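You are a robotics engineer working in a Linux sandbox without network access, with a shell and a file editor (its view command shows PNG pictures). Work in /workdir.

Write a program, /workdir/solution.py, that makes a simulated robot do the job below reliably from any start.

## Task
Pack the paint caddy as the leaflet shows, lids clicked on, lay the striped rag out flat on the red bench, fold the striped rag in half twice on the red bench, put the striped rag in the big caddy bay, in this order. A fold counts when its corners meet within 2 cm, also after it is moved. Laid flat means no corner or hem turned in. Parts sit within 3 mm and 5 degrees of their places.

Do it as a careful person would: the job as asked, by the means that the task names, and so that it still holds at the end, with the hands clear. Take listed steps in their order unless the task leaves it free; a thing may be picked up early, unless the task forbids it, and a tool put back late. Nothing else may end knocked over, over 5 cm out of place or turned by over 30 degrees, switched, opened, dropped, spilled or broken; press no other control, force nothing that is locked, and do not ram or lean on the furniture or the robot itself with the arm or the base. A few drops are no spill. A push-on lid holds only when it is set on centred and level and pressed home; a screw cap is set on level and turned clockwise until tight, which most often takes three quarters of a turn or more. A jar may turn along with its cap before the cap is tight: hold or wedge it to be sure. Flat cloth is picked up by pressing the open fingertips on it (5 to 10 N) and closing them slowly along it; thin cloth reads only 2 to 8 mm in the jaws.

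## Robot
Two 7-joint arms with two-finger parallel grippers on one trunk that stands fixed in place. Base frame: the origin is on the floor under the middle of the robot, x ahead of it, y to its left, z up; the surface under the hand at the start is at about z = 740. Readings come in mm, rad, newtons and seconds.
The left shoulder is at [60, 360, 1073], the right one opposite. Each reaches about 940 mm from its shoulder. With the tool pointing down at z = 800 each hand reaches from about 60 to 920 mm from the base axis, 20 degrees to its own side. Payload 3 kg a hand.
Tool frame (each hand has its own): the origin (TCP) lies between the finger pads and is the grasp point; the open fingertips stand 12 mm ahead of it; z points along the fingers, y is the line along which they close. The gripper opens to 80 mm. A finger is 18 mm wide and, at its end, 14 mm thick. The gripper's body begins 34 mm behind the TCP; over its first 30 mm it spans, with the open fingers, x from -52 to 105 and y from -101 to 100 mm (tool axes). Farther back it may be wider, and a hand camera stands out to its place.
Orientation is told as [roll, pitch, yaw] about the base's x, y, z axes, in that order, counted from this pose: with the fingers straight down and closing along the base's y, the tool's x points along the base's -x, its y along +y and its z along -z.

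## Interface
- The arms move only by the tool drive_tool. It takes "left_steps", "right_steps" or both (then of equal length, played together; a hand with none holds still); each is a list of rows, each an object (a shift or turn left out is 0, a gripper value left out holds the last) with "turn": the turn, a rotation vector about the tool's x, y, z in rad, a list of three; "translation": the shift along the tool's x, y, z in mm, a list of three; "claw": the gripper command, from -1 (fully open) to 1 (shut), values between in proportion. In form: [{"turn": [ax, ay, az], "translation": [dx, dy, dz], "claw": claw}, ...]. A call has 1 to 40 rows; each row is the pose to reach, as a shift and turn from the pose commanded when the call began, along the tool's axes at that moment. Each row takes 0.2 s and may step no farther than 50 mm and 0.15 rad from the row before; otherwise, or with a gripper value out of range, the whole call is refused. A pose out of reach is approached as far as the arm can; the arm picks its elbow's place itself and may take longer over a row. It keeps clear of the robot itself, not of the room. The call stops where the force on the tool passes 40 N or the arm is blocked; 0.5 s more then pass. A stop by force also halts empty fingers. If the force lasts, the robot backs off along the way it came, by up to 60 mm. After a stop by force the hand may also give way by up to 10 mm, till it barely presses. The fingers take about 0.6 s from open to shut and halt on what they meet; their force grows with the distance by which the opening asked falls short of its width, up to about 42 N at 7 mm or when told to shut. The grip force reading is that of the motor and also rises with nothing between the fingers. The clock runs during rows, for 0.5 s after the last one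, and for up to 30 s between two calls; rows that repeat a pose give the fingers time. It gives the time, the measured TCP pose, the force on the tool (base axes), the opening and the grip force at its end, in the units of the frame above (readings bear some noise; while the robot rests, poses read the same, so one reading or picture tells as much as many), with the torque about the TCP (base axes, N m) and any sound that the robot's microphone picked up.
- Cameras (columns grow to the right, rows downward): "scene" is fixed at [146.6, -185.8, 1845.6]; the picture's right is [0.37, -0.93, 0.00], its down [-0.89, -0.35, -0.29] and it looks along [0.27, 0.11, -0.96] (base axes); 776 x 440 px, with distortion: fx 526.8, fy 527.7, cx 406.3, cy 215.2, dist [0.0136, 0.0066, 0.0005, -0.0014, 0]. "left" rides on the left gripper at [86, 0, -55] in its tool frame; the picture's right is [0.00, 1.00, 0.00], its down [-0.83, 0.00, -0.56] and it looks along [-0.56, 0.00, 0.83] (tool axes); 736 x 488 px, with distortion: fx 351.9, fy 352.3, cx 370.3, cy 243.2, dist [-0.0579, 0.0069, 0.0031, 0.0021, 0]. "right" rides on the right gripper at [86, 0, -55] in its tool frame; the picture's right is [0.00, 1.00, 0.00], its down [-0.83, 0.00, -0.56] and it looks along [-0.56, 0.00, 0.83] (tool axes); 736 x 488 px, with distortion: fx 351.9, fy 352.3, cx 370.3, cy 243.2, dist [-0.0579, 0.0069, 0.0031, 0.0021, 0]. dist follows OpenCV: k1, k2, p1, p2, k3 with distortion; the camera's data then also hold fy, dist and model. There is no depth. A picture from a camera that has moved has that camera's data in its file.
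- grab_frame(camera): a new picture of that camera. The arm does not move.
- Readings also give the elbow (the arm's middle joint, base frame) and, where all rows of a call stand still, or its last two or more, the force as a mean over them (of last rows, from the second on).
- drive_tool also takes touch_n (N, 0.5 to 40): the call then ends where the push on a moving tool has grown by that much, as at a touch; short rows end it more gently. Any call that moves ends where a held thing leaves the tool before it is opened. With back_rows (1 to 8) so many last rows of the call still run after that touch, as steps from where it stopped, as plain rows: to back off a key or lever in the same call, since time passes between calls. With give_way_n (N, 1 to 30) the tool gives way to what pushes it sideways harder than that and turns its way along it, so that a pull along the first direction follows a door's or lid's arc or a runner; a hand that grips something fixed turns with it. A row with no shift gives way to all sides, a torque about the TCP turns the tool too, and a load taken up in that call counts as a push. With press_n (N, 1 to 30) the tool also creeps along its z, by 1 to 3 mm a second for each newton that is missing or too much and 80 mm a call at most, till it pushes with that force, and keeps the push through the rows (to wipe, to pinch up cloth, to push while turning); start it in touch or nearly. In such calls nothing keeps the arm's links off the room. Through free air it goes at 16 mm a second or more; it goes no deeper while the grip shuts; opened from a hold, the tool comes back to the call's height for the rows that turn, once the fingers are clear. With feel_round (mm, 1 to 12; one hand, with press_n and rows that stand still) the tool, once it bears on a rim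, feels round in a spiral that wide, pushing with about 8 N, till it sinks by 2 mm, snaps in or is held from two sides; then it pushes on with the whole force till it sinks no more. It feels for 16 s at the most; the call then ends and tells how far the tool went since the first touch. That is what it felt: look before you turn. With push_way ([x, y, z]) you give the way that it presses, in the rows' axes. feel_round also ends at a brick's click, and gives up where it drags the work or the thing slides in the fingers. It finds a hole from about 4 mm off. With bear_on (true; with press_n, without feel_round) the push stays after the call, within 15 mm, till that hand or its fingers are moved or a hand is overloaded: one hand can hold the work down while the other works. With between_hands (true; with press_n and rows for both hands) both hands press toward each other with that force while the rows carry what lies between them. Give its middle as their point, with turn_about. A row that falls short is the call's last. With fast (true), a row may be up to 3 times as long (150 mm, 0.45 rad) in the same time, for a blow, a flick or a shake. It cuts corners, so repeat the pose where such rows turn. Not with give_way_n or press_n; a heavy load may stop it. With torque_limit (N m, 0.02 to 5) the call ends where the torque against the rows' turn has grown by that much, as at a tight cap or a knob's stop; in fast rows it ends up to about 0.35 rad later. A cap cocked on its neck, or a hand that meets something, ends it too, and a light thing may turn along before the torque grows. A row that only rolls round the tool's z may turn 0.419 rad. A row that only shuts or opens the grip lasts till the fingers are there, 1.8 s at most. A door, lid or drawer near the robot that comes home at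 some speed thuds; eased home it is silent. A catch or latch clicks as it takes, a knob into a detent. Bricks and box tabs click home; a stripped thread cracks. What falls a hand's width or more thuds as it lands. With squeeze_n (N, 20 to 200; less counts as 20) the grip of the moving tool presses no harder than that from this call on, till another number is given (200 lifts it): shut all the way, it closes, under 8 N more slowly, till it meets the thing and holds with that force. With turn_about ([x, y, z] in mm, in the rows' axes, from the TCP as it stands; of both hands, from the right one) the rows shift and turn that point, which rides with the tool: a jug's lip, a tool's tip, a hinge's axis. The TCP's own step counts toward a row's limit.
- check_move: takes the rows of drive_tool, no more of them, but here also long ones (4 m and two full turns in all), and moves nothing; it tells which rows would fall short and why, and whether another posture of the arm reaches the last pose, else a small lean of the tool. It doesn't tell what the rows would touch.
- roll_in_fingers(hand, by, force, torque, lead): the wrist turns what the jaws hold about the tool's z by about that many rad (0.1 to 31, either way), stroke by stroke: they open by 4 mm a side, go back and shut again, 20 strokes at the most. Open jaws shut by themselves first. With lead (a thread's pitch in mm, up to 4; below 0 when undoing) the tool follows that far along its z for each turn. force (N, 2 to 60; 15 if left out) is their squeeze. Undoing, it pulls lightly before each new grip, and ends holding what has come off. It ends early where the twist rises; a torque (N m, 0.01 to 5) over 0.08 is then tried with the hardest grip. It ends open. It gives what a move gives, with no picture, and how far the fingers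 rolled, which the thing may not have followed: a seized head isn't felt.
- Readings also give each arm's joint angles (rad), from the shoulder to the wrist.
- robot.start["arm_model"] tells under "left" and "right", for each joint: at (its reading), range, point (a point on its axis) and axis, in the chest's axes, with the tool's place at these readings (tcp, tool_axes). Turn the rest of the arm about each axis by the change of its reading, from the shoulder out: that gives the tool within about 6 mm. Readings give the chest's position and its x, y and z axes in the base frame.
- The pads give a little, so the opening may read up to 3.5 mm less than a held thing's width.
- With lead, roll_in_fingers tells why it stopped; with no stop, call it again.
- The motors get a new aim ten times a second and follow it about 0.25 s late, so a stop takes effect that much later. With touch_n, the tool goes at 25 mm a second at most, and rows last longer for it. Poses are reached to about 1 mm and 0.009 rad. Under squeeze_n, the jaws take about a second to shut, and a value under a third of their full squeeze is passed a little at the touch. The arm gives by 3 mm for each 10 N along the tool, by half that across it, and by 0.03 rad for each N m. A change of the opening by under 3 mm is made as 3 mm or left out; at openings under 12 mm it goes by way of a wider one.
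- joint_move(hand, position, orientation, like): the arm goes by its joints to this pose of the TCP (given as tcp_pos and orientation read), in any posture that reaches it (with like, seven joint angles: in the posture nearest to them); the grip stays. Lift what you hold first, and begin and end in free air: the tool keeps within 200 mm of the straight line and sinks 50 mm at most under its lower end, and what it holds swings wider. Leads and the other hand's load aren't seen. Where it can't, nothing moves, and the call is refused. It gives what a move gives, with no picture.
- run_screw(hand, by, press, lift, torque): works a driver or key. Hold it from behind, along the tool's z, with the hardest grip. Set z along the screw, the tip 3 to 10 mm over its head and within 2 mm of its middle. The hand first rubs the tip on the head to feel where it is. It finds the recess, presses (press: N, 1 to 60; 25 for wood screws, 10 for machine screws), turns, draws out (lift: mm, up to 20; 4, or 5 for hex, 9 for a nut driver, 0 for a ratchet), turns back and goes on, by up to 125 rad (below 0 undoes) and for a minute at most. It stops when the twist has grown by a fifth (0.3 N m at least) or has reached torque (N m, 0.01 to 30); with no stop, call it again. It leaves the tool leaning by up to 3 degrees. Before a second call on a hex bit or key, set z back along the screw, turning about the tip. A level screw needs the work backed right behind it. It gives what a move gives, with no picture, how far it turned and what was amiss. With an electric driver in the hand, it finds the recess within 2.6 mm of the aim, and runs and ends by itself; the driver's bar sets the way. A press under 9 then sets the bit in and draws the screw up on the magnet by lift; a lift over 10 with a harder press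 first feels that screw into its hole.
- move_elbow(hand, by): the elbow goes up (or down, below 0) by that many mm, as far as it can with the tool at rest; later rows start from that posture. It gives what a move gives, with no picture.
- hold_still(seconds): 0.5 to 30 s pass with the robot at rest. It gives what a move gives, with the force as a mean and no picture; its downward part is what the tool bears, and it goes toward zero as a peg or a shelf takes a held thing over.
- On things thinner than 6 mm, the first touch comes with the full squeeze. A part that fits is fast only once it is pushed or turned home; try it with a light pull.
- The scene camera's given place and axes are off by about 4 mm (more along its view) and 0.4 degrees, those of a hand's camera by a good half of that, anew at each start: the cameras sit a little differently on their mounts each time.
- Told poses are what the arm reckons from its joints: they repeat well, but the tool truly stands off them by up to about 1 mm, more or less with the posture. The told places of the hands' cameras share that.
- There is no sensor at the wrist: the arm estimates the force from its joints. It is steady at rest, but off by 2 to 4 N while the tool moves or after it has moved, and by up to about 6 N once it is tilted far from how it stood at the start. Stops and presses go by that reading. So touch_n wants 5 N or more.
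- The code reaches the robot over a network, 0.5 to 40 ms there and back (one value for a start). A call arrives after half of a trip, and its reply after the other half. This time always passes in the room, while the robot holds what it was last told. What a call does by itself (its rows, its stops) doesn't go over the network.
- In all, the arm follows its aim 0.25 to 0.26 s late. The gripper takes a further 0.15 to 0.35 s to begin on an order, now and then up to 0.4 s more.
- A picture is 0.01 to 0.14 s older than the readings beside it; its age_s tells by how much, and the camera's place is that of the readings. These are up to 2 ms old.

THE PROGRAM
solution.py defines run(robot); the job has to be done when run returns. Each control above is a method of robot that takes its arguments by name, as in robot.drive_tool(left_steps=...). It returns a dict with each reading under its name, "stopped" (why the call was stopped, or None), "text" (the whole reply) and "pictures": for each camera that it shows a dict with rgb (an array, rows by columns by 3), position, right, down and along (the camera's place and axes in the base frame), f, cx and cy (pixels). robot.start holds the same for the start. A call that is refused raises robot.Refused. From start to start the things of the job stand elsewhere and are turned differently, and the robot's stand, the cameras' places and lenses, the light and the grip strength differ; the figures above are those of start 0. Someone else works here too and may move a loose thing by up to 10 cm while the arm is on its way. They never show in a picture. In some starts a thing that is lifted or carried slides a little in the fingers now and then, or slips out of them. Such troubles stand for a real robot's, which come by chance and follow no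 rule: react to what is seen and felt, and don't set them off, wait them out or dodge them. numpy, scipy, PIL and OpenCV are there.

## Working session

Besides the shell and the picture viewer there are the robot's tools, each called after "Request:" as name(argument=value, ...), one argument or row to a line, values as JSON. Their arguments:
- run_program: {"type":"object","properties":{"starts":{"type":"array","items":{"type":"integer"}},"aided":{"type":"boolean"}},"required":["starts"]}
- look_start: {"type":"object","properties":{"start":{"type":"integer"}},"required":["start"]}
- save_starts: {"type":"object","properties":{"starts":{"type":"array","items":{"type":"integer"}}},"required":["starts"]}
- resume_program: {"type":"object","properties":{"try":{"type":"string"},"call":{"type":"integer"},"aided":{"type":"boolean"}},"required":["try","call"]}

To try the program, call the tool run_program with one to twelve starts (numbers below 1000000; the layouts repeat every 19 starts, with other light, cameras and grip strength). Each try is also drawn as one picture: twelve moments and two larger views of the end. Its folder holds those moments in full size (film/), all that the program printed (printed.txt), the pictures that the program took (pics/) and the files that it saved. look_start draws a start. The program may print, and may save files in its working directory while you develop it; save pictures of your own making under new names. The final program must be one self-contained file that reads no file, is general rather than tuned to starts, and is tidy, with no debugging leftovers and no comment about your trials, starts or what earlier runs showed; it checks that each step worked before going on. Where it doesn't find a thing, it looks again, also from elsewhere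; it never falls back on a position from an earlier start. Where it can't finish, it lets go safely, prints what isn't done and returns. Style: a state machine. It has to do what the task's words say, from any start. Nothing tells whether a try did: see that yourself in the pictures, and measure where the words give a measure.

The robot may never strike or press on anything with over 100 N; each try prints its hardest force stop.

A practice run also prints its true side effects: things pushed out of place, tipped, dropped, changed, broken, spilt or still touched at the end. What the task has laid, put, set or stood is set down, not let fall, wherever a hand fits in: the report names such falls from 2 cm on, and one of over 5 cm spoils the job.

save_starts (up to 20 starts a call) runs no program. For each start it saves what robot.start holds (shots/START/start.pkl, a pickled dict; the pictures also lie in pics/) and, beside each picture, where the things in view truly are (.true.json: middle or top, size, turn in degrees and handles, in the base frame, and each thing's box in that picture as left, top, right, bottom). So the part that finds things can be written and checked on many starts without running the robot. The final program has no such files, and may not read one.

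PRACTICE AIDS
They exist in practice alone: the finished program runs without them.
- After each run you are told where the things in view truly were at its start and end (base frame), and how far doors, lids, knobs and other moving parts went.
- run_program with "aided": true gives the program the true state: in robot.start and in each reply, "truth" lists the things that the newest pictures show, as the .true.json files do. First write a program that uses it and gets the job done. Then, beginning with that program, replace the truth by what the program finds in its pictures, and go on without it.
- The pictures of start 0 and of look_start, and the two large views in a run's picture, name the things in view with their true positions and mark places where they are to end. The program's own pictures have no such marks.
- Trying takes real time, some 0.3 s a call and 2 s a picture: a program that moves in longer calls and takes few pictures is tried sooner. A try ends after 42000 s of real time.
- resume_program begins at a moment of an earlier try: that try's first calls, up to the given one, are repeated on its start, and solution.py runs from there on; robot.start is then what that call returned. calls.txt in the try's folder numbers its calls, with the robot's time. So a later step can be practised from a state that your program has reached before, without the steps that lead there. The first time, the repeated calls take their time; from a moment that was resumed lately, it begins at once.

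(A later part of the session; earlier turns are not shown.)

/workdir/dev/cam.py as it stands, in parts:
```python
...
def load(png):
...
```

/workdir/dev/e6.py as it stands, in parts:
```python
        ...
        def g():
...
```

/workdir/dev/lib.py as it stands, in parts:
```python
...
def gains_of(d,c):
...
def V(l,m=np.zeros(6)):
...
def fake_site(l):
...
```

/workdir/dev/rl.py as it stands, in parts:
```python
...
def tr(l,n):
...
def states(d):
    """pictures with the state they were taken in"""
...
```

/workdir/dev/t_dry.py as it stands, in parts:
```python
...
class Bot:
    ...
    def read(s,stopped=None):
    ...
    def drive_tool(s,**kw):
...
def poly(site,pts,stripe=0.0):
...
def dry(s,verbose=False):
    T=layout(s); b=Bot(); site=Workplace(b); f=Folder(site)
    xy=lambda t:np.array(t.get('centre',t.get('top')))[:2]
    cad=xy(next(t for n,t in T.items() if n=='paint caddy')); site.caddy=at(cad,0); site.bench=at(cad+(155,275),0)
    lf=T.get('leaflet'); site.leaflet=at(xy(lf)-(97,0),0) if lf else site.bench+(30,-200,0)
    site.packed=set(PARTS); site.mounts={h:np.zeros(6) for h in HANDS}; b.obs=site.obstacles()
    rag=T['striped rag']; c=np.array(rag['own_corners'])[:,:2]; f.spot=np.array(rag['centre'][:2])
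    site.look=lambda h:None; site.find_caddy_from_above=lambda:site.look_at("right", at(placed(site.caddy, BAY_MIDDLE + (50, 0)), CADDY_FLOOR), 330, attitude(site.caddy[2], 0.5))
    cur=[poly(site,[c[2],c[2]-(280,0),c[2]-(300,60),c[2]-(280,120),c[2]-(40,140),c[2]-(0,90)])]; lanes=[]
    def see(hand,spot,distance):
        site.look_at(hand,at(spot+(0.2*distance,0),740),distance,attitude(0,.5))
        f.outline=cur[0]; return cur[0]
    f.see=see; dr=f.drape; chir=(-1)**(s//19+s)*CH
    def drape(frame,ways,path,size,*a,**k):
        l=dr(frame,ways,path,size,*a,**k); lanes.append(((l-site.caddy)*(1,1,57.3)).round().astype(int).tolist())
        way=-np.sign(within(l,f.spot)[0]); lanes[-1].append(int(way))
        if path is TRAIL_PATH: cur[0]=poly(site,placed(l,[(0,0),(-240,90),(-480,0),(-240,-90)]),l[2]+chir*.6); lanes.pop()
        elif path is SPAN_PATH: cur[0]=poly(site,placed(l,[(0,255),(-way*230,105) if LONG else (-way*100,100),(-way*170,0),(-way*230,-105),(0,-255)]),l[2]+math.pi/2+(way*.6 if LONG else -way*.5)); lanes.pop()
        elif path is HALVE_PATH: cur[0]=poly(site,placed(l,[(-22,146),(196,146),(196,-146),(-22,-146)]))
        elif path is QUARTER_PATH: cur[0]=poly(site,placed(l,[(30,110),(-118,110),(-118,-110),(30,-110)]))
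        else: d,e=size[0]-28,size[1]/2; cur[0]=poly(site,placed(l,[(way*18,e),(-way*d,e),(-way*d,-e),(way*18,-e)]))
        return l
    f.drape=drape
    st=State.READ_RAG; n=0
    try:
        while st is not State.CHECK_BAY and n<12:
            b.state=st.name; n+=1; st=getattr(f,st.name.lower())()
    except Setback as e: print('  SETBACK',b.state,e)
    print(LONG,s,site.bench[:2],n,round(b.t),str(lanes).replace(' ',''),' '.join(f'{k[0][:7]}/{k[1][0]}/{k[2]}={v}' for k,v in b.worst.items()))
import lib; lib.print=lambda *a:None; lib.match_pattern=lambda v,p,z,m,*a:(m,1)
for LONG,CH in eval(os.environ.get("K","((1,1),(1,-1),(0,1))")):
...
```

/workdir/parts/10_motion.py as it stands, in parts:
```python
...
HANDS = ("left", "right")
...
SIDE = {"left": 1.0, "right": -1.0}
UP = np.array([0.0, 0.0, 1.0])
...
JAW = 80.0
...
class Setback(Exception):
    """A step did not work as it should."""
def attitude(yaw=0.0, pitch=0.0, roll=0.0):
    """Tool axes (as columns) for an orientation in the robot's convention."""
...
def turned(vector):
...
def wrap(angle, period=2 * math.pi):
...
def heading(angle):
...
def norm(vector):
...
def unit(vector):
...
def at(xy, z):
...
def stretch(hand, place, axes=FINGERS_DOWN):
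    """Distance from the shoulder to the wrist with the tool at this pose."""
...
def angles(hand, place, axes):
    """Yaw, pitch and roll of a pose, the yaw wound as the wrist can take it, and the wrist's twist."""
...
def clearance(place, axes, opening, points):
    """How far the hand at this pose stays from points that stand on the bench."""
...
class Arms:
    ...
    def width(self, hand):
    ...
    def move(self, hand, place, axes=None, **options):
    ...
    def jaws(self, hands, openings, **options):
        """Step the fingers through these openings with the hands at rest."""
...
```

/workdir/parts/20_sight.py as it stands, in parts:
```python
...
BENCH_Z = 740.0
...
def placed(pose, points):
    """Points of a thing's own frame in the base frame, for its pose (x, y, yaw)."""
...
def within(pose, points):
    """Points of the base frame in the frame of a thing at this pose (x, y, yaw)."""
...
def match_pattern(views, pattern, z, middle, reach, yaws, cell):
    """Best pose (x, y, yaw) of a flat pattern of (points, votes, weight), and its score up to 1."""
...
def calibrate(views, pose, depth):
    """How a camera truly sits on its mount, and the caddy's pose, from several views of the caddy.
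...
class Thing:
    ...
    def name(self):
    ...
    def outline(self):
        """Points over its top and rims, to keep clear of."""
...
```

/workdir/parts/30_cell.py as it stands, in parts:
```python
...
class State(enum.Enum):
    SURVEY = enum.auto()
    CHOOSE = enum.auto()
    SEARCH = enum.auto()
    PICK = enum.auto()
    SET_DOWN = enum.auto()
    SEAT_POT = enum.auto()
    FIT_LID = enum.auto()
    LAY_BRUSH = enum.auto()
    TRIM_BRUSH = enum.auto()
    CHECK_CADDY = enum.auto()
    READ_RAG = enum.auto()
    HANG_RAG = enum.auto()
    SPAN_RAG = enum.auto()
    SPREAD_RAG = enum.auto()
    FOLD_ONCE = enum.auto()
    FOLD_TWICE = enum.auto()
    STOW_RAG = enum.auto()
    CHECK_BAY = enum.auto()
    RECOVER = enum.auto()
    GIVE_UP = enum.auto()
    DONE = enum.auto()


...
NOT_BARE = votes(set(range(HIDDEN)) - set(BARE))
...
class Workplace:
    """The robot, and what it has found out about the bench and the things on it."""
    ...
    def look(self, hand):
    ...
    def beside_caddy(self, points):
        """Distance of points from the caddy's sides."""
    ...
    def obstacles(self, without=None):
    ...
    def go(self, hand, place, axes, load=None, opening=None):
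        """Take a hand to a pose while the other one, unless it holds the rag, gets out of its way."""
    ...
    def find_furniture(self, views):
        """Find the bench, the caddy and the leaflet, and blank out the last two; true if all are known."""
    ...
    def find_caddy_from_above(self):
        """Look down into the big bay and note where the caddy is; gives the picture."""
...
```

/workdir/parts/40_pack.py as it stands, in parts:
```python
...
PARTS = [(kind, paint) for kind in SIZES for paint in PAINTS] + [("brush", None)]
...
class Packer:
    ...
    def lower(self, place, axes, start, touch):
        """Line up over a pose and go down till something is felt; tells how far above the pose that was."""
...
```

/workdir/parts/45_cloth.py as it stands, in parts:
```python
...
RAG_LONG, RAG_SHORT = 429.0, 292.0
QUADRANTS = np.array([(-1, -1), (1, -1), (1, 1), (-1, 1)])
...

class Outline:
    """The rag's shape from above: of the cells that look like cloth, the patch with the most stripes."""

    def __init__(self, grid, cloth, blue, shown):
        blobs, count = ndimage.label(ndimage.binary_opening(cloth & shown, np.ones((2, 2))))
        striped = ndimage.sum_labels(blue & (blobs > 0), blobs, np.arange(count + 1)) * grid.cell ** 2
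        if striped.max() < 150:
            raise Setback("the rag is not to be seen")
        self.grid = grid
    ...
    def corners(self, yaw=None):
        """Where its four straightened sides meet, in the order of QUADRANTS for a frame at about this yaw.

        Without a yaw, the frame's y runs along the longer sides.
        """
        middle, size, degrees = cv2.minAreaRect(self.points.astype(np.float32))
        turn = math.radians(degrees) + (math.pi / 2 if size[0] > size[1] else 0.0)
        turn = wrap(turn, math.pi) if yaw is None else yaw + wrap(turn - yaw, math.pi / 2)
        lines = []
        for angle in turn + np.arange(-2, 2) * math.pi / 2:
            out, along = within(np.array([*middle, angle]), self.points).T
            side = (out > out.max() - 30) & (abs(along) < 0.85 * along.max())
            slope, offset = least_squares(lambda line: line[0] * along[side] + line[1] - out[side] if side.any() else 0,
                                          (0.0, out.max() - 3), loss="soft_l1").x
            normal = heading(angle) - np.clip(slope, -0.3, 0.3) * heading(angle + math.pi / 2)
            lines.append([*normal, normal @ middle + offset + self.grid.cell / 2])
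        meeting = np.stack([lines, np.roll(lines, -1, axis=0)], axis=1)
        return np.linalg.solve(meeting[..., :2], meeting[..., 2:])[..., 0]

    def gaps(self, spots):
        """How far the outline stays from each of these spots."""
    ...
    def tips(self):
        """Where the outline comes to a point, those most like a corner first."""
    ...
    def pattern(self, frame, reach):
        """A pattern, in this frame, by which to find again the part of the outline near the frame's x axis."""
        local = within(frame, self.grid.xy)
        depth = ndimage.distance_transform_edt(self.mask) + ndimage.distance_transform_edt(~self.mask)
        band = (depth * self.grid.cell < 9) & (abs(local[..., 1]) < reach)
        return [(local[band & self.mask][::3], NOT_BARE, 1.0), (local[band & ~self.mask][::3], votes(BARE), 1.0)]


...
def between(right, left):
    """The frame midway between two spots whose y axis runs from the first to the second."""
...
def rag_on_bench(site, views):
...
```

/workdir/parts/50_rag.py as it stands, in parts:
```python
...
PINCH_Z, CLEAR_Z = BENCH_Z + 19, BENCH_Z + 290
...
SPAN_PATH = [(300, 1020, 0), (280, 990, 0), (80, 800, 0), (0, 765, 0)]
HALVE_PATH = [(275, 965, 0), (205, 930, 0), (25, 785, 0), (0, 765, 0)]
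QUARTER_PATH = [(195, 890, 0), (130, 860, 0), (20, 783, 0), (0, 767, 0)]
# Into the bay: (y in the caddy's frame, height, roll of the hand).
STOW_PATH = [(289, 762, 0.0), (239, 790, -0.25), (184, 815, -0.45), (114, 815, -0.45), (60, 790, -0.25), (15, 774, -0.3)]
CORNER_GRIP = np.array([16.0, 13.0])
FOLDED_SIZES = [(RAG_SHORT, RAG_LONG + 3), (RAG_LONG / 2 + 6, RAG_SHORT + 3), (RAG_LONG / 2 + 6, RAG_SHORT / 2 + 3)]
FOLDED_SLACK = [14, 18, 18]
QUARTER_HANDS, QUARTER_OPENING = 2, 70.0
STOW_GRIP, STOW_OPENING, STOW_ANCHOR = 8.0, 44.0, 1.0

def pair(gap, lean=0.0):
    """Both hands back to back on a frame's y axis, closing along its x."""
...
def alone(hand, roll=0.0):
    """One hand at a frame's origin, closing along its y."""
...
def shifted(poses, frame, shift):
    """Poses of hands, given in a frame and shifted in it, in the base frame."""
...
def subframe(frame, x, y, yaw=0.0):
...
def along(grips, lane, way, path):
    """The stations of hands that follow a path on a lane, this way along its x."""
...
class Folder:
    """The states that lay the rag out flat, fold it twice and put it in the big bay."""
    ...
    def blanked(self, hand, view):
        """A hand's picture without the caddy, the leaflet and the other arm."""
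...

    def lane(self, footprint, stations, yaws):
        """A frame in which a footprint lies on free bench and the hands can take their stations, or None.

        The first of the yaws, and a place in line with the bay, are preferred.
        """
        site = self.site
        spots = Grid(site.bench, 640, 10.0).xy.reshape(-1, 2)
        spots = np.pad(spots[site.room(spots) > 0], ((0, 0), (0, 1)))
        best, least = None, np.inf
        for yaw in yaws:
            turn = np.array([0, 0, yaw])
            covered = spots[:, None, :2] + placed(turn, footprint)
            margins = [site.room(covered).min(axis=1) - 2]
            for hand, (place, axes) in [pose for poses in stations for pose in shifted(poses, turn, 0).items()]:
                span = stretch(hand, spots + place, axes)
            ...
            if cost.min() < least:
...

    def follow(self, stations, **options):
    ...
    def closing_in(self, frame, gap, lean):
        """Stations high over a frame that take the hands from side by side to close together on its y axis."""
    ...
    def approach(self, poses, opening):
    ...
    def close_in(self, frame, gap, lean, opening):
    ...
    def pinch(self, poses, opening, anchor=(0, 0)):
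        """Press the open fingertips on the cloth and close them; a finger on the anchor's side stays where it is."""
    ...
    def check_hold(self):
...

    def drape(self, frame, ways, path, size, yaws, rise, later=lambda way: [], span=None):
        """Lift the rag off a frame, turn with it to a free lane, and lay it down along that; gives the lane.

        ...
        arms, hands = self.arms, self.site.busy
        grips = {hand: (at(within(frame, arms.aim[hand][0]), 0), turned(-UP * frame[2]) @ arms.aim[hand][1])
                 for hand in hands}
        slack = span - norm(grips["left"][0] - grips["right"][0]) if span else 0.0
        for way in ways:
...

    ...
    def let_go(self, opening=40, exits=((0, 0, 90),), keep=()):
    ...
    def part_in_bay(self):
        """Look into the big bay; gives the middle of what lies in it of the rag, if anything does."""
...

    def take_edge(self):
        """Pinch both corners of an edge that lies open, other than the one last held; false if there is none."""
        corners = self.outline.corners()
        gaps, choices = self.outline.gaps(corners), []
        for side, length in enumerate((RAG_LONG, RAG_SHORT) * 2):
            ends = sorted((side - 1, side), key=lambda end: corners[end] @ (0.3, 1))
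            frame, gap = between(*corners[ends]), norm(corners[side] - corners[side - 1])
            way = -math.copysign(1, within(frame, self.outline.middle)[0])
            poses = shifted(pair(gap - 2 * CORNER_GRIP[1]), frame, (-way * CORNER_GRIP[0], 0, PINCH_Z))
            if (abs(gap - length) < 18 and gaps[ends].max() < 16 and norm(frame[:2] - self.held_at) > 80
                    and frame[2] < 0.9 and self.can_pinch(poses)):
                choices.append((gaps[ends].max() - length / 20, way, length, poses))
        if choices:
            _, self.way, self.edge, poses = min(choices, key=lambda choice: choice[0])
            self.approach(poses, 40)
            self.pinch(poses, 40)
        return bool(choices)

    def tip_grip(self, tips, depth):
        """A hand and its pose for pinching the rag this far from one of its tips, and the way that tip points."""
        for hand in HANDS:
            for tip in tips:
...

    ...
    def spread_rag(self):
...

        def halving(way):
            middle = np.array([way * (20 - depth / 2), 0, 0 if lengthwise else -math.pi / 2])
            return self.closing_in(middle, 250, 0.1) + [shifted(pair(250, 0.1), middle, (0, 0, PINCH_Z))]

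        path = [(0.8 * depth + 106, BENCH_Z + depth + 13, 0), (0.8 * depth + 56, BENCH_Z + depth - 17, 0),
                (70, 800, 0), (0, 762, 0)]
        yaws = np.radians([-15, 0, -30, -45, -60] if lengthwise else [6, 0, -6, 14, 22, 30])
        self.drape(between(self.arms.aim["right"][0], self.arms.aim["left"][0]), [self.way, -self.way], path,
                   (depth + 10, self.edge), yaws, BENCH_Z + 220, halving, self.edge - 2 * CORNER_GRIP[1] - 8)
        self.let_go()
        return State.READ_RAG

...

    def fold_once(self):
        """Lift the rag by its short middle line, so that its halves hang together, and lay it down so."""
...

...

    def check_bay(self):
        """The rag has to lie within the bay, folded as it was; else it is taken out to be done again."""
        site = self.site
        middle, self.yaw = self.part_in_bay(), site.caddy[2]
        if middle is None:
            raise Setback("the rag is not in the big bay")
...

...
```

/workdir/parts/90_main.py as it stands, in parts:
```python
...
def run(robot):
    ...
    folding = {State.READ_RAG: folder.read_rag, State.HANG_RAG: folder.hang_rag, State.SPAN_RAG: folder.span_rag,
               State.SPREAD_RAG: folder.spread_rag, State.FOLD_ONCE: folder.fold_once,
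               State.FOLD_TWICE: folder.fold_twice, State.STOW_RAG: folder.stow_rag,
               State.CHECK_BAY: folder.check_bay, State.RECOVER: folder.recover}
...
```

```bash
cd /workdir/dev && cat > mksite.py <<'E'
from lib import *
def mksite(d):
    f=d+'/site.pkl'
    S=states(d)
    site=fake_site(S[0][1]); site.packed=set(PARTS)
    if not os.path.exists(f):
        site.find_furniture([V(l) for _,l in S[:4]])
        cal=lambda ls,c:max((calibrate([V(l) for l in ls],c,dp) for dp in range(-12,13,6)),key=lambda r:r[2])
        r=cal([l for _,l in S[4:7]],site.caddy)
        R=[l for s,l in S if s.startswith('READ_RAG')]
        t=tr(R[0],'paint caddy'); c=np.array([*t['centre'][:2],r[1][2]]) if 'centre' in t else np.array([*t['top'][:2],r[1][2]])
        q=cal(R[:3],c)
        print(d,'agree',r[2],q[2],r[0],q[0],q[1],t)
        pickle.dump(dict(bench=site.bench,leaflet=site.leaflet,caddy=q[1],mounts={'right':r[0],'left':q[0]}),open(f,'wb'))
    site.__dict__.update(pickle.load(open(f,'rb')))
    return site,S
def code(d):
    s,_=mksite(d); a=lambda v:f'np.array({np.round(v,5).tolist()})'
    return f"""
def dev_site(robot):
    robot.start = robot.hold_still(seconds=0.5); site = Workplace(robot); site.packed = set(PARTS)
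    site.bench, site.caddy, site.leaflet = {a(s.bench)}, {a(s.caddy)}, {a(s.leaflet)}
    site.mounts = dict(right={a(s.mounts['right'])}, left={a(s.mounts['left'])})
    site.gains = dict(right={a(gains_of(d+'/pics','right'))}, left={a(gains_of(d+'/pics','left'))})
    return site
"""
if __name__=='__main__':
    if len(sys.argv)==2: open('/workdir/dev/site.py.txt','w').write(code(sys.argv[1]))
    else:
        for d in sys.argv[1:]: mksite(d)
E
time python3 mksite.py /workdir/runs/026_start{26,27,29,30,32,33,42,43,44,47} | cut -c1-260
cat > t_edge.py <<'E'
from mksite import *
for d in sorted(glob.glob(f'/workdir/runs/{sys.argv[1]}_start*')):
    if not os.path.exists(d+'/site.pkl'): continue
    site,S=mksite(d)
    for i,(s,l) in enumerate(S):
        if s.startswith('READ_RAG') and S[i-1][0].startswith('SPREAD'):
            site.arms.reading=l; f=Folder(site); o=f.outline=rag_on_bench(site,[f.blanked('left',V(l,site.mounts))])
            c=o.corners(); g=o.gaps(c); out=[]
            for side in (0,2):
                ends = sorted((side - 1, side), key=lambda end: c[end] @ (0.3, 1))
                frame, gap = between(*c[ends]), norm(c[side] - c[side - 1]); way = -math.copysign(1, within(frame, o.middle)[0])
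                poses = shifted(pair(gap - 2 * CORNER_GRIP[1]), frame, (-way * CORNER_GRIP[0], 0, PINCH_Z))
                out.append(f"{gap:.0f} g{g[ends].max():.0f} "+' '.join(f"{p[:2].astype(int)} s{stretch(h,p,a):.0f} t{angles(h,p,a)[1]:.1f} c{min(99,clearance(p,a,46,site.obstacles())):.0f}" for h,(p,a) in poses.items()))
            print(d[-2:],l['n'],' | '.join(out))
E
python3 t_edge.py 026
```

```text
/workdir/runs/026_start26 agree 0.9253981559094719 0.8103448275862069 [-2.62 -0.25  4.91  0.   -0.   -0.  ] [ 0.48  0.73 -1.6   0.   -0.   -0.  ] [ 565.94 -250.24   -0.  ] {'name': 'paint caddy', 'centre': [565.0, -249.0, 758.0], 'size': [334.0, 284.0, 36.0], 
/workdir/runs/026_start27 agree 0.9087102177554439 0.8167730173199635 [-0.38  0.29  2.93  0.    0.   -0.  ] [-1.57 -0.44  0.94  0.   -0.   -0.  ] [ 615.9  -196.21   -0.01] {'name': 'paint caddy', 'centre': [616.0, -197.0, 758.0], 'size': [334.0, 284.0, 36.0], 
/workdir/runs/026_start29 agree 0.9442567567567568 0.8075471698113208 [-2.27 -1.19  1.4  -0.   -0.01  0.  ] [ 0.31  1.25 -1.87  0.   -0.   -0.  ] [ 463.94 -298.57   -0.  ] {'name': 'paint caddy', 'centre': [465.0, -300.0, 758.0], 'size': [334.0, 284.0, 36.0], 
/workdir/runs/026_start30 agree 0.927791771620487 0.805183199285076 [-3.91 -0.08 -1.54  0.   -0.01  0.  ] [ 0.68  0.45 -5.44  0.   -0.   -0.  ] [ 465.62 -350.21   -0.  ] {'name': 'paint caddy', 'centre': [464.0, -350.0, 758.0], 'size': [334.0, 284.0, 36.0], 'y
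/workdir/runs/026_start32 agree 0.8583403185247276 0.8361381753764393 [-3.01 -0.36 -2.46  0.   -0.   -0.  ] [ 2.2   0.26  2.53  0.   -0.   -0.  ] [ 564.25 -200.76   -0.01] {'name': 'paint caddy', 'centre': [565.0, -199.0, 758.0], 'size': [334.0, 284.0, 36.0], 
/workdir/runs/026_start33 agree 0.9536954585930543 0.7531531531531531 [-2.04  2.08 -1.    0.01 -0.    0.02] [-1.64  1.62 -1.55 -0.   -0.    0.  ] [ 515.05 -351.57    0.01] {'name': 'paint caddy', 'centre': [514.0, -351.0, 758.0], 'size': [334.0, 284.0, 36.0], 
/workdir/runs/026_start42 agree 0.9127459366980325 0.7180952380952381 [ 1.83 -1.33  0.21  0.    0.   -0.  ] [-9.44  1.21  2.37 -0.   -0.02  0.04] [ 565.45 -345.34    0.04] {'name': 'paint caddy', 'centre': [565.0, -348.0, 758.0], 'size': [334.0, 284.0, 36.0], 
/workdir/runs/026_start43 agree 0.8954849498327759 0.7554347826086957 [ 0.74 -1.03 -4.19  0.   -0.    0.  ] [ 0.44  0.69 -1.3   0.    0.   -0.01] [ 564.13 -299.25   -0.01] {'name': 'paint caddy', 'centre': [565.0, -299.0, 758.0], 'size': [334.0, 284.0, 36.0], 
/workdir/runs/026_start44 agree 0.9186923721709975 0.7028258887876025 [ 1.67 -2.4   0.18 -0.    0.   -0.  ] [-0.48  2.89  0.66 -0.   -0.   -0.  ] [ 514.95 -199.99   -0.  ] {'name': 'paint caddy', 'centre': [515.0, -199.0, 758.0], 'size': [334.0, 284.0, 36.0], 
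/workdir/runs/026_start47 agree 0.9402489626556016 0.8316920322291853 [-3.05  0.2  -1.06 -0.   -0.   -0.01] [ 0.81  1.76 -2.01 -0.   -0.   -0.  ] [ 515.58 -350.34   -0.  ] {'name': 'paint caddy', 'centre': [515.0, -349.0, 758.0], 'size': [334.0, 284.0, 36.0], 
26 465 409 g17 [420 373] s293 t-0.8 c99 [432  -9] s437 t-0.1 c34 | 442 g15 [676 385] s540 t-0.8 c99 [690 -29] s633 t-0.3 c34
26 485 435 g7 [468 407] s340 t-0.9 c99 [469  -1] s468 t-0.1 c34 | 434 g16 [725 410] s589 t-0.8 c99 [732   2] s684 t-0.3 c30
27 340 428 g8 [474 383] s344 t-0.7 c99 [521 -14] s500 t-0.3 c0 | 437 g5 [717 413] s582 t-0.8 c99 [724   2] s677 t-0.3 c23
27 393 431 g38 [473 406] s345 t-0.9 c99 [491   2] s487 t-0.1 c22 | 435 g12 [729 421] s594 t-0.8 c99 [746  12] s701 t-0.3 c29
27 444 432 g5 [493 441] s369 t-1.1 c99 [447  38] s480 t0.1 c34 | 434 g35 [752 412] s616 t-1.0 c99 [698   8] s657 t-0.1 c22
real	0m55.049s
user	0m59.520s
sys	0m4.732s
Traceback (most recent call last):
  File "/workdir/dev/t_edge.py", line 7, in <module>
    site.arms.reading=l; f=Folder(site); o=f.outline=rag_on_bench(site,[f.blanked('left',V(l,site.mounts))])
                                                     ~~~~~~~~~~~~^^^^^^^^^^^^^^^^^^^^^^^^^^^^^^^^^^^^^^^^^^^
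  File "/workdir/parts/45_cloth.py", line 100, in rag_on_bench
    raise Setback("the bench is not to be seen")
lib.Setback: the bench is not to be seen
```

```bash
cd /workdir/dev
sed -i "s/if s.startswith('READ_RAG') and S\[i-1\]\[0\].startswith('SPREAD'):/if s.startswith('READ_RAG') and S[i-1][0].startswith('SPREAD') and tr(l,'striped rag')['lies_open']>0.5:/" t_edge.py && python3 t_edge.py 026 | tail -n +6; for s in 26 43; do grep -B7 "arm near the other" ../runs/026_start$s/printed.txt | cut -c1-260 | tail -8; done; grep -m1 -B8 "Setback in SPREAD" ../runs/026_start44/printed.txt | cut -c1-400;  grep -m1 -B4 "Setback in HANG_RAG: a hand" ../runs/026_start3[03]/printed.txt | cut -c1-400
```

```text
29 339 408 g31 [363 157] s297 t1.0 c99 [719  19] s681 t-1.5 c36 | 432 g7 [790 264] s658 t-2.4 c99 [394 350] s706 t2.1 c99
29 457 410 g27 [771  45] s698 t-2.1 c66 [391  98] s490 t1.9 c99 | 420 g10 [787 258] s656 t-2.2 c99 [393 269] s634 t1.9 c99
30 506 401 g34 [373 143] s312 t1.0 c99 [719   0] s671 t-1.5 c19 | 438 g14 [823 249] s692 t-2.5 c99 [425 356] s725 t2.1 c99
32 343 431 g15 [393 386] s269 t-0.3 c99 [594  35] s587 t-0.7 c28 | 430 g8 [623 516] s508 t-0.5 c99 [824 166] s847 t-0.7 c95
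32 429 437 g5 [430 429] s308 t-1.0 c99 [414  17] s443 t0.1 c34 | 435 g14 [673 383] s537 t-1.0 c99 [597 -18] s560 t-0.0 c-0
33 408 434 g8 [484 405] s356 t-0.9 c99 [462  -2] s463 t-0.0 c72 | 423 g7 [737 379] s599 t-0.9 c99 [689 -14] s639 t-0.2 c65
33 430 434 g5 [444 398] s317 t-1.0 c99 [411  -8] s423 t0.1 c65 | 437 g5 [703 372] s566 t-0.9 c99 [666 -37] s608 t-0.2 c42
42 279 400 g10 [771 154] s661 t-2.2 c99 [399 189] s568 t1.9 c99 | 377 g35 [761 -27] s721 t-1.8 c2 [410 -37] s403 t1.5 c48
42 328 432 g14 [808 218] s682 t-2.1 c99 [405 175] s559 t1.7 c99 | 399 g22 [793 -19] s746 t-1.7 c7 [426 -84] s386 t1.3 c34
42 348 429 g3 [420 384] s293 t-0.8 c99 [445 -18] s441 t-0.1 c59 | 435 g17 [683 393] s547 t-0.8 c99 [701 -15] s649 t-0.3 c22
42 368 438 g21 [809 186] s690 t-2.1 c99 [398 178] s559 t1.8 c99 | 427 g30 [811 -70] s785 t-1.8 c-41 [410 -85] s373 t1.4 c34
42 434 432 g14 [531 423] s402 t-1.0 c99 [505  18] s508 t-0.0 c83 | 439 g4 [737 410] s601 t-0.9 c99 [715  -1] s667 t-0.2 c24
42 456 434 g9 [418 385] s291 t-0.8 c99 [438 -22] s433 t-0.1 c56 | 439 g9 [682 401] s547 t-0.8 c99 [698 -11] s649 t-0.3 c25
43 262 433 g9 [389 368] s264 t-0.2 c99 [618  32] s604 t-0.8 c45 | 433 g27 [607 513] s493 t-0.5 c99 [837 176] s864 t-0.8 c65
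43 286 432 g3 [447 345] s318 t-0.8 c99 [439 -60] s410 t-0.1 c34 | 437 g27 [704 346] s566 t-0.8 c99 [699 -64] s626 t-0.3 c34
43 402 433 g4 [446 343] s318 t-0.7 c99 [449 -63] s416 t-0.1 c34 | 436 g9 [671 359] s535 t-0.7 c99 [687 -49] s621 t-0.4 c34
43 422 438 g25 [456 367] s326 t-0.8 c99 [467 -43] s441 t-0.2 c34 | 425 g1 [708 375] s571 t-0.8 c99 [716 -23] s659 t-0.3 c34
43 453 395 g22 [776 -67] s754 t-1.9 c-9 [408 -40] s399 t1.6 c34 | 403 g9 [801 196] s680 t-2.2 c99 [424 212] s601 t1.8 c99
47 369 438 g27 [446 401] s319 t-1.0 c99 [413  -9] s424 t0.1 c62 | 422 g6 [704 382] s567 t-0.9 c99 [674 -12] s627 t-0.2 c67
47 389 439 g24 [479 412] s352 t-1.0 c99 [434   2] s446 t0.1 c71 | 434 g3 [727 391] s590 t-0.9 c99 [684 -14] s635 t-0.2 c67
47 409 433 g26 [389 353] s264 t-0.3 c99 [581  -5] s553 t-0.7 c54 | 435 g4 [617 481] s494 t-0.5 c99 [812 121] s812 t-0.7 c99
  #486 t=772.4 r=3.4 L6 [677.7, 257.6, 1118.5] o[0.0, 0.497, 0.599] F[0.8, 1.0, -0.7] w79.9  
  #487 pic left
QUAD 0 True [[295.0, 288.0], [434.0, 435.0]] [7.0, 9.0, 15.0, 7.0] 1.0
TRUE 0 [[455, 421, 741], [729, 399, 753], [739, -8, 741], [462, -7, 756]] xy 514 3d 514 0.97 756.0
== FOLD_ONCE  3457
  #488 t=776.8 r=6.7 L18 [598.4, 364.3, 1030.2] o[0.007, -0.1, -1.573] F[-0.9, -1.5, -1.2] w53.9 R18 [599.0, 44.0, 1030.8] o[0.0, -0.094, 1.565] F[1.3, -0.5, 0.5] w54.3  
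  #489 t=781.1 r=8.2 L13 [717.4, 264.1, 1030.2] o[-0.005, -0.097, -2.683] F[0.3, 1.5, -1.1] w53.9 R13 [479.8, 144.3, 1030.2] o[-0.003, -0.098, 0.457] F[-0.4, 0.9, 1.6] w54.3  ['stops so far: 1', 'stopped in row 11 (left hand): the arm was blocked (arm near the
Setback in FOLD_ONCE: the move was stopped (stopped in row 11 (left hand): the arm was blocked (arm near the other arm); the commanded pose is now the measured one)
  #419 t=678.8 r=11.7 L1 [717.2, 383.4, 761.8] o[0.007, 0.0, -1.569] F[1.9, -0.9, -0.2] w39.9 R1 [718.9, -34.3, 762.9] o[-0.004, 0.002, 1.571] F[1.1, -0.2, -0.2] w40.5  
  #420 t=680.8 r=6.5 L7 [717.8, 383.0, 852.2] o[0.007, 0.0, -1.569] F[2.0, -0.4, 1.6] w39.9 R7 [719.3, -33.3, 852.5] o[-0.004, 0.002, 1.571] F[-0.5, -0.1, -0.1] w40.5  
== READ_RAG  3670
  #421 t=684.3 r=10.1 L15 [644.9, 186.7, 1133.2] o[0.011, 0.501, 0.002] F[3.1, 1.0, 1.9] w80.1 R15 [558.6, -400.6, 1070.9] o[0.452, 0.349, -0.003] F[-1.3, 0.5, -1.3] w40.5  
  #422 pic left
QUAD 0 False [[281.0, 285.0], [424.0, 436.0]] [15.0, 2.0, 2.0, 24.0] 0.958
  #423 t=690.3 r=18.7 L24 [709.1, 3.6, 876.3] o[-0.014, 0.052, -2.747] F[1.2, -1.3, 0.8] w39.6 R24 [474.9, -78.2, 872.2] o[0.042, 0.039, 0.066] F[-1.4, 0.0, -0.2] w40.5  ['stops so far: 1', 'stopped in row 23 (left hand): the arm was blocked (arm near the othe
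Setback in READ_RAG: the move was stopped (stopped in row 23 (left hand): the arm was blocked (arm near the other arm); the commanded pose is now the measured one)
  #337 t=432.6 r=12.3 L3 [592.8, 166.8, 778.0] o[0.003, -0.007, -2.875] F[0.7, 1.8, -0.5] w39.6  
  #338 t=434.6 r=15.4 L2 [592.7, 166.4, 756.0] o[0.002, -0.005, -2.874] F[1.5, -1.2, -1.2] w39.6 {'touch_n': 10} 
  #339 t=435.7 r=9.1 L3 [593.4, 166.9, 752.8] o[-0.003, -0.002, -2.873] F[-0.6, -1.1, 9.2] w39.6 {'press_n': 8.0} 
  #340 t=440.5 r=39.3 L11 [593.6, 167.3, 752.9] o[0.005, 0.0, -2.873] F[1.1, 1.0, 7.0] w2.5 {'press_n': 8.0} 
  #341 pic right
  #342 pic left
== SPREAD_RAG  1817
  #343 t=444.5 r=29.2 L20 [592.2, 166.7, 790.4] o[0.007, -0.002, -2.873] F[2.4, 1.1, -2.0] w2.5 R20 [411.2, 99.6, 781.1] o[-0.003, -0.002, 1.114] F[-0.1, 0.7, 0.6] w2.2  ['right hand out of reach, approached as far as the arm can: row 2 (row 2: the arm would meet the other arm; short by 22.0 mm and 0.0 rad)']
Setback in SPREAD_RAG: a hand fell short of its aim
../runs/026_start30/printed.txt-  #369 t=448.6 r=10.2 L3 [688.0, 55.9, 756.9] o[-0.005, 0.0, -1.016] F[0.5, 0.9, 6.8] w60.2 {'press_n': 8.0} 
../runs/026_start30/printed.txt-  #370 t=454.3 r=50.2 L15 [687.5, 55.4, 756.7] o[0.0, 0.0, -1.009] F[0.5, -1.2, 8.1] w3.8 {'press_n': 8.0} 
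../runs/026_start30/printed.txt-  #371 pic left
../runs/026_start30/printed.txt-  #372 t=459.2 r=43.5 L19 [513.7, -73.5, 1183.3] o[0.003, -0.011, -0.199] F[1.5, 0.9, -0.4] w3.8  ['left hand out of reach, approached as far as the arm can: row 16 (row 16: joint 1 at its end (1 is at the shoulder); short by 12.0 mm and 0.017 rad)']
../runs/026_start30/printed.txt:Setback in HANG_RAG: a hand fell short of its aim
--
../runs/026_start33/printed.txt-  #488 t=707.6 r=43.2 L28 [506.4, 449.7, 801.0] o[0.007, 0.0, 0.007] F[0.8, -1.0, -1.9] w3.0  
../runs/026_start33/printed.txt-  #489 pic left
../runs/026_start33/printed.txt-LANE [506.0, 448.0, 90.0]
../runs/026_start33/printed.txt-  #490 t=710.6 r=19.8 R12 [573.3, 10.9, 1040.6] o[0.054, 0.48, -0.002] F[0.7, 0.6, -1.2] w80.2  ['right hand out of reach, approached as far as the arm can: row 11 (row 11: joint 1 at its end (1 is at the shoulder); short by 34.0 mm and 0.035 rad)']
../runs/026_start33/printed.txt:Setback in HANG_RAG: a hand fell short of its aim
```

```bash
cd /workdir && python3 - <<'E'
import re
p='parts/45_cloth.py'; s=open(p).read()
s=s.replace('''        Without a yaw, the frame's y runs along the longer sides.
        """
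        middle, size, degrees = cv2.minAreaRect(self.points.astype(np.float32))
        turn = math.radians(degrees) + (math.pi / 2 if size[0] > size[1] else 0.0)
        turn = wrap(turn, math.pi) if yaw is None else yaw + wrap(turn - yaw, math.pi / 2)
''','''        Without a yaw, the frame's x runs along the longer sides.
        """
        middle, size, degrees = cv2.minAreaRect(self.points.astype(np.float32))
        turn = math.radians(degrees) + (math.pi / 2 if size[0] < size[1] else 0.0)
        turn = handy(turn) if yaw is None else yaw + wrap(turn - yaw, math.pi / 2)
''')
s=s.replace('''class Outline:''','''def handy(yaw):
    """Of a frame's yaw and its opposite, the one at which the hands can work on its y axis without crossing."""
    return wrap(yaw + math.pi / 4, math.pi) - math.pi / 4


class Outline:''')
s=s.replace("near the frame's x axis","near the frame's y axis").replace("(abs(local[..., 1]) < reach)","(abs(local[..., 0]) < reach)").replace("[::3], NOT_BARE","[::7], NOT_BARE").replace("[::3], votes","[::7], votes")
open(p,'w').write(s)

p='parts/50_rag.py'; s=open(p).read()
s=s.replace('''HALVE_PATH = [(275, 965, 0), (205, 930, 0), (25, 785, 0), (0, 765, 0)]
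QUARTER_PATH = [(195, 890, 0), (130, 860, 0), (20, 783, 0), (0, 767, 0)]
''','''# Folding over: (distance still to go, height), both as shares of the length that is folded.
FOLD_ARC = [(0.67, 0.45), (0.5, 0.4), (0.3, 0.28), (0.16, 0.16)]
''')
s=s.replace('''FOLDED_SIZES = [(RAG_SHORT, RAG_LONG + 3), (RAG_LONG / 2 + 6, RAG_SHORT + 3), (RAG_LONG / 2 + 6, RAG_SHORT / 2 + 3)]''',
'''FOLDED_SIZES = [(RAG_LONG + 3, RAG_SHORT), (RAG_SHORT + 3, RAG_LONG / 2 + 6), (RAG_SHORT / 2 + 3, RAG_LONG / 2 + 6)]''')
s=s.replace('''QUARTER_HANDS, QUARTER_OPENING = 2, 70.0
''','''FOLD_GRIPS, FOLD_OPENINGS = [(16.0, 14.0), (20.0, 30.0)], [40.0, 46.0]
FOLD_SHORT, FOLD_Z, FOLD_ROLL = [33.0, 30.0], [768.0, 776.0], [0.2, 0.35]
''')
s=s.replace('''    def lane(self, footprint''','''    def pinch_pose(self, hand, spot, yaw, leans=(0.0, 0.15, -0.15, 0.3, -0.3, -0.45)):
        """A hand and its pose for a pinch at a spot, with the first of these leans that will do; else nothing."""
        choices = ({hand: (at(spot, PINCH_Z), attitude(yaw, -lean))} for lean in leans)
        return next(filter(self.can_pinch, choices), {})

    def edge_poses(self, frame, length, way, grip=CORNER_GRIP):
        """Poses for both hands at the ends of an edge that lies on a frame's y axis and faces this way, or None."""
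        poses = {}
        for hand in HANDS:
            spot = placed(frame, (-way * grip[0], SIDE[hand] * (length / 2 - grip[1])))
            leans = [(0.25, 0.33)] if length < 360 else []
            poses.update(self.pinch_pose(hand, spot, frame[2] - SIDE[hand] * math.pi / 2, *leans))
        return poses if len(poses) == 2 else None

    def lane(self, footprint''')
a=s.index('    def fold_once(self):'); b=s.index('    def check_bay(self):')
s=s[:a]+'''    def find_again(self, frame, guess, reach):
        """Where the hands' cameras now show the end of the rag that lay on a frame's y axis."""
        views, pattern = [self.site.look(hand) for hand in HANDS], self.outline.pattern(frame, 60)
        for reach, step, cell in ((reach, 2.0, 3.0), (5, 0.4, 1.0)):
            guess, score = match_pattern(views, pattern, BENCH_Z + 3, guess, reach,
                                         guess[2] + np.radians(step * np.arange(-4, 5)), cell)
        if score < 0.35:
            raise Setback("the rag is not where it had been seen")
        return guess

    def fold_over(self):
        """Take an end of the rag by its corners and lay it on the opposite end.

        The lift also draws the rag along, till the crease to be is as near to the caddy as the hands need it.
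        """
        site, arms, corners, folds = self.site, self.arms, self.corners, self.folds
        source, target = between(corners[1], corners[2]), between(corners[0], corners[3])
        length, opening = norm((source - target)[:2]), FOLD_OPENINGS[folds]
        poses = self.edge_poses(source, norm(corners[2] - corners[1]), 1, FOLD_GRIPS[folds])
        if poses is None:
            self.tips, self.folds = self.outline.tips(), 0
            return State.SPREAD_RAG if self.take_edge() else State.HANG_RAG
        gap = norm(poses["left"][0] - poses["right"][0])
        self.close_in(source, gap, 0.25, opening)
        self.pinch(shifted(poses, np.zeros(3), 3 * folds * UP), opening)
        grips = self.grips(subframe(source, -FOLD_GRIPS[folds][0], 0))
        drag = 0.0 if folds else np.clip(site.beside_caddy(placed(source, (-length / 2, 0))) - 125, 0, 140)
        path = [(togo * length, BENCH_Z + 12 + z * length, (1 - togo) * FOLD_ROLL[folds]) for togo, z in FOLD_ARC]
        path.append((FOLD_SHORT[folds], FOLD_Z[folds], FOLD_ROLL[folds]))
        lane = subframe(target, drag + 14, 0)
        self.follow(along(grips, lane, -1, path[:3]), speed=120)
        self.check_hold()
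        lane = self.find_again(target, lane, 45)
        self.follow(along(grips, lane, -1, path[3:]), speed=90)
        self.check_hold()
        self.folds, self.spot = folds + 1, placed(lane, (length / 4, 0))
        self.yaw = lane[2] if folds else handy(lane[2] + math.pi / 2)
        self.let_go_onward(-heading(lane[2]), 2 * self.folds)
        self.follow(self.closing_in(lane, gap, 0.25)[::-1])
        return State.READ_RAG

    def let_go_onward(self, way, layers):
        """Open the fingers and leave low in this direction, which strokes the pinched hem flat."""
        arms, hands = self.arms, self.site.busy
        self.site.busy = []
        arms.jaws(hands, [40])
        level = {}
        for hand in hands:
            yaw, pitch, _ = angles(hand, *arms.aim[hand])[0]
            level[hand] = at(arms.aim[hand][0], PINCH_Z + 2 * layers), attitude(yaw, pitch)
        self.follow([shifted(level, np.zeros(3), at(onward * way, rise)) for onward, rise in ((12, 0), (55, 0), (70, 50))],
                    speed=70)

    def turn_rag(self):
        """Slide the folded rag under the fingertips till its crease faces the big bay."""
        site, arms, corners = self.site, self.arms, self.corners
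        start = between(corners[:2].mean(axis=0), corners[2:].mean(axis=0))
        goal = subframe(site.caddy, 0, STOW_PATH[0][0] + 90, -math.pi / 2)
        place, axes = shifted(alone("left"), start, UP * (PINCH_Z + 4))["left"]
        site.go("left", place + 40 * UP, axes, opening=JAW)
        arms.move("left", place, touch_n=10)
        arms.jaws(["left"], [JAW] * 3, press_n=6)
        low = arms.aim["left"][0][2]
        self.follow([shifted(alone("left"), start + share * (goal - start), UP * low) for share in (0.5, 1.0)],
                    speed=60, spin=0.5, press_n=6)
        arms.move("left", arms.aim["left"][0] + 70 * UP, speed=90)
        self.spot, self.yaw = goal[:2], goal[2]
        return State.READ_RAG

    def stow_rag(self):
        """Draw the folded rag by its crease over the caddy's side, so that its layers never hang free."""
        site, arms = self.site, self.arms
        frame = subframe(between(self.corners[1], self.corners[2]), 0, 0, math.pi / 2)
        if abs(wrap(frame[2] - site.caddy[2])) > 0.15 or abs(within(site.caddy, frame[:2])[0]) > 25:
            return State.TURN_RAG
        site.find_caddy_from_above()
        poses = shifted(alone("right"), frame, (0, STOW_GRIP, PINCH_Z + 3))
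        self.approach(poses, STOW_OPENING)
        self.pinch(poses, STOW_OPENING, STOW_ANCHOR * heading(frame[2] + math.pi / 2))
        place, axes = arms.aim["right"]
        start = within(site.caddy, place)[1]
        self.follow([{"right": (at(place, STOW_PATH[0][1]), axes)}]
                    + [shifted(alone("right", roll), site.caddy, (0, y, z)) for y, z, roll in STOW_PATH if y < start - 20],
                    speed=70)
        self.check_hold()
        onward = at(heading(site.caddy[2] - math.pi / 2), 0)
        arms.move("right", arms.aim["right"][0] + 4 * onward - 9 * UP, touch_n=8)
        self.let_go(26, [3 * onward + 15 * UP, 10 * onward + 50 * UP])
        return State.CHECK_BAY

'''+s[b:]
s=s.replace("middle, self.yaw = self.part_in_bay(), site.caddy[2]\n","middle, self.yaw = self.part_in_bay(), site.caddy[2] - math.pi / 2\n")
s=s.replace('''        grips = {hand: (at(within(frame, arms.aim[hand][0]), 0), turned(-UP * frame[2]) @ arms.aim[hand][1])
                 for hand in hands}
''','''        grips = self.grips(frame)
''')
s=s.replace('''    def drape(self''','''    def grips(self, frame):
        """The poses of the hands that hold the rag, in a frame and without their height."""
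        return {hand: (at(within(frame, place), 0), turned(-UP * frame[2]) @ axes)
                for hand, (place, axes) in self.arms.aim.items() if hand in self.site.busy}

    def drape(self''')
a=s.index('    def take_edge(self):'); b=s.index('    def tip_grip(')
s=s[:a]+'''    def take_edge(self):
        """Pinch both corners of the edge that lies most open; false if there is none.

        A corner that is turned under keeps its bend, and opens only when the rag is laid on its other face.
        """
        corners = self.outline.corners()
        gaps, choices = self.outline.gaps(corners), []
        for side, length in enumerate((RAG_SHORT, RAG_LONG) * 2):
            ends = sorted((side - 1, side), key=lambda end: corners[end].sum())
            frame, gap = between(*corners[ends]), norm(corners[side] - corners[side - 1])
            way = -math.copysign(1, within(frame, self.outline.middle)[0])
            poses = self.edge_poses(frame, gap, way)
            if abs(gap - length) < 18 and gaps[ends].max() < 16 and poses:
                choices.append((gaps[ends].max() - length / 10, -way if gaps.max() > 20 else way, length, poses))
        if choices:
            _, self.way, self.edge, poses = min(choices, key=lambda choice: choice[0])
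            self.approach(poses, 40)
            self.pinch(poses, 40)
        return bool(choices)

'''+s[b:]
a=s.index('        def halving(way):'); b=s.index('        path = [(0.8 * depth')
s=s[:a]+'''        def halving(way):
            middle = np.array([way * (20 - depth / 2), 0, 0 if lengthwise else -math.pi / 2])
            return [] if lengthwise else [shifted(pair(260, 0.25), middle, (RAG_LONG / 2, 0, PINCH_Z))]

'''+s[b:]
s=s.replace('''        self.drape(between(self.arms.aim["right"][0], self.arms.aim["left"][0]), [self.way, -self.way], path,
                   (depth + 10, self.edge), yaws, BENCH_Z + 220, halving, self.edge - 2 * CORNER_GRIP[1] - 8)
        self.let_go()
''','''        lane = self.drape(between(self.arms.aim["right"][0], self.arms.aim["left"][0]), [self.way, -self.way], path,
                          (depth + 10, self.edge), yaws, BENCH_Z + 220, halving, self.edge - 2 * CORNER_GRIP[1] - 8)
        self.let_go_onward(unit(lane[:2] - self.spot), 1)
''')
open(p,'w').write(s)
p='parts/30_cell.py'; s=open(p).read()
s=s.replace("    STOW_RAG = enum.auto()\n","    TURN_RAG = enum.auto()\n    STOW_RAG = enum.auto()\n"); open(p,'w').write(s)
p='parts/90_main.py'; s=open(p).read()
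s=s.replace("folder.fold_once,","folder.fold_over,").replace("folder.fold_twice,","folder.fold_over, State.TURN_RAG: folder.turn_rag,"); open(p,'w').write(s)
E
cat > dev/x7.py <<'E'

def T(site, tag, frame=None, cam='scene'):
    if cam: site.robot.grab_frame(camera=cam)
    t = site.robot.truth['striped rag']; c = np.array(t['own_corners'], float)
    if frame is not None: c = within(frame, c)
    print('RAG', tag, (c - (0, 0, 740)).round().astype(int).tolist(), t['lies_open'], t['top_z'] - 740, 'w', [site.arms.width(h) for h in HANDS], '#', site.robot.n)
    return c
_fa = Folder.find_again
def _find_again(self, frame, guess, reach):
    l = _fa(self, frame, guess, reach); self.last = l
    print('RAG refound', ((l - guess) * (1, 1, 57.3)).round(1).tolist()); T(self.site, 'mid', l, None)
    return l
Folder.find_again = _find_again
def _lgo(self, way, layers):
    arms, hands = self.arms, self.site.busy; fr = getattr(self, 'last', None)
    T(self.site, 'over', fr, None)
    self.site.busy = []
    arms.jaws(hands, [40]); T(self.site, 'open', fr, 'left')
    level = {}
    for hand in hands:
        yaw, pitch, _ = angles(hand, *arms.aim[hand])[0]
        level[hand] = at(arms.aim[hand][0], PINCH_Z + 2 * layers), attitude(yaw, pitch)
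    self.follow([shifted(level, np.zeros(3), at(onward * way, rise)) for onward, rise in ((12, 0), (55, 0), (70, 50))], speed=70)
    T(self.site, 'wiped', fr, 'left'); self.site.robot.grab_frame(camera='right')
    if layers in IRON:
        self.follow([shifted(level, np.zeros(3), at(onward * way, rise)) for onward, rise in ((30, 50), (30, 0), (50, -2))], speed=70)
        arms.jaws(hands, [40] * 3, press_n=8); T(self.site, 'pressed', fr, 'left')
        self.site.robot.hold_still(seconds=20)
        self.follow([shifted(level, np.zeros(3), at(50 * way, 50))], speed=70)
        T(self.site, 'ironed', fr, 'left')
Folder.let_go_onward = _lgo
IRON = (2,)
def go_on(f, state, n):
    steps = dict(FOLD_ONCE=f.fold_over, FOLD_TWICE=f.fold_over)
    for _ in range(n):
        print('==', state.name, round(_tm.time() - f.site.robot.t0), '#', f.site.robot.n)
        if state in (State.DONE, State.HANG_RAG): break
        state = (steps.get(state.name) or getattr(f, state.name.lower()))()
_ne2 = Folder.is_neat
Folder.is_neat = lambda self: _ne2(self) or self.spreads > 0
E
cat > dev/e7.py <<'E'
def run(robot):
    site = dev_site(robot); f = Folder(site); f.spot = np.array([570., 145])
    robot.drive_tool(left_steps=[{}], right_steps=[{}], squeeze_n=200)
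    go_on(f, State.READ_RAG, 14)
E
cd dev && python3 mksite.py /workdir/runs/026_start43 && python3 - <<'E'
s=open('t_dry.py').read()
s=s.replace('''        elif path is HALVE_PATH: cur[0]=poly(site,placed(l,[(-22,146),(196,146),(196,-146),(-22,-146)]))
        elif path is QUARTER_PATH: cur[0]=poly(site,placed(l,[(30,110),(-118,110),(-118,-110),(30,-110)]))
''','')
s=s.replace('''    f.drape=drape
''','''    f.drape=drape
    def fa(frame,l,reach):
        d,e=((218,146),(148,109))[f.folds]; cur[0]=poly(site,placed(l,[(0,e),(d,e),(d,-e),(0,-e)])); return l
    f.find_again=fa; f.fold_once=f.fold_twice=f.fold_over; tu=f.turn_rag
    def turn():
        r=tu(); cur[0]=poly(site,placed(at(f.spot,f.yaw),QUADRANTS*(74,109))); return r
    f.turn_rag=turn
''').replace('n<12','n<16')
open('t_dry.py','w').write(s)
E
K="((1,1),(1,-1))" python3 t_dry.py 5 8 11; cd ..; dev/build.sh dev/e6.py dev/site.py.txt dev/x7.py dev/e7.py; grep -n "^ *28[5-7]" runs/026_start43/calls.txt | cut -c1-100
```

```text
1 5 [720. -25.] 13 165 [[145,545,-6,1]] SPREAD_/r/far=12 READ_RA/r/far=8 FOLD_ON/r/far=28
  SETBACK SPREAD_RAG there is no room for the rag on the bench
1 8 [770.  75.] 4 56 [] 
1 11 [620. -75.] 13 166 [[195,605,-6,1]] FOLD_ON/r/far=17 FOLD_TW/l/near=4
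1 5 [720. -25.] 13 164 [[-115,565,-6,-1]] FOLD_ON/r/far=20
  SETBACK SPREAD_RAG there is no room for the rag on the bench
1 8 [770.  75.] 4 56 [] 
1 11 [620. -75.] 13 164 [[-85,615,-6,-1]] SPREAD_/l/near=17 READ_RA/l/near=14 FOLD_TW/l/near=30
2413 solution.py
285:285 419.9 s drive_tool
286:286 419.9 s grab_frame
287:287 426.6 s drive_tool
```

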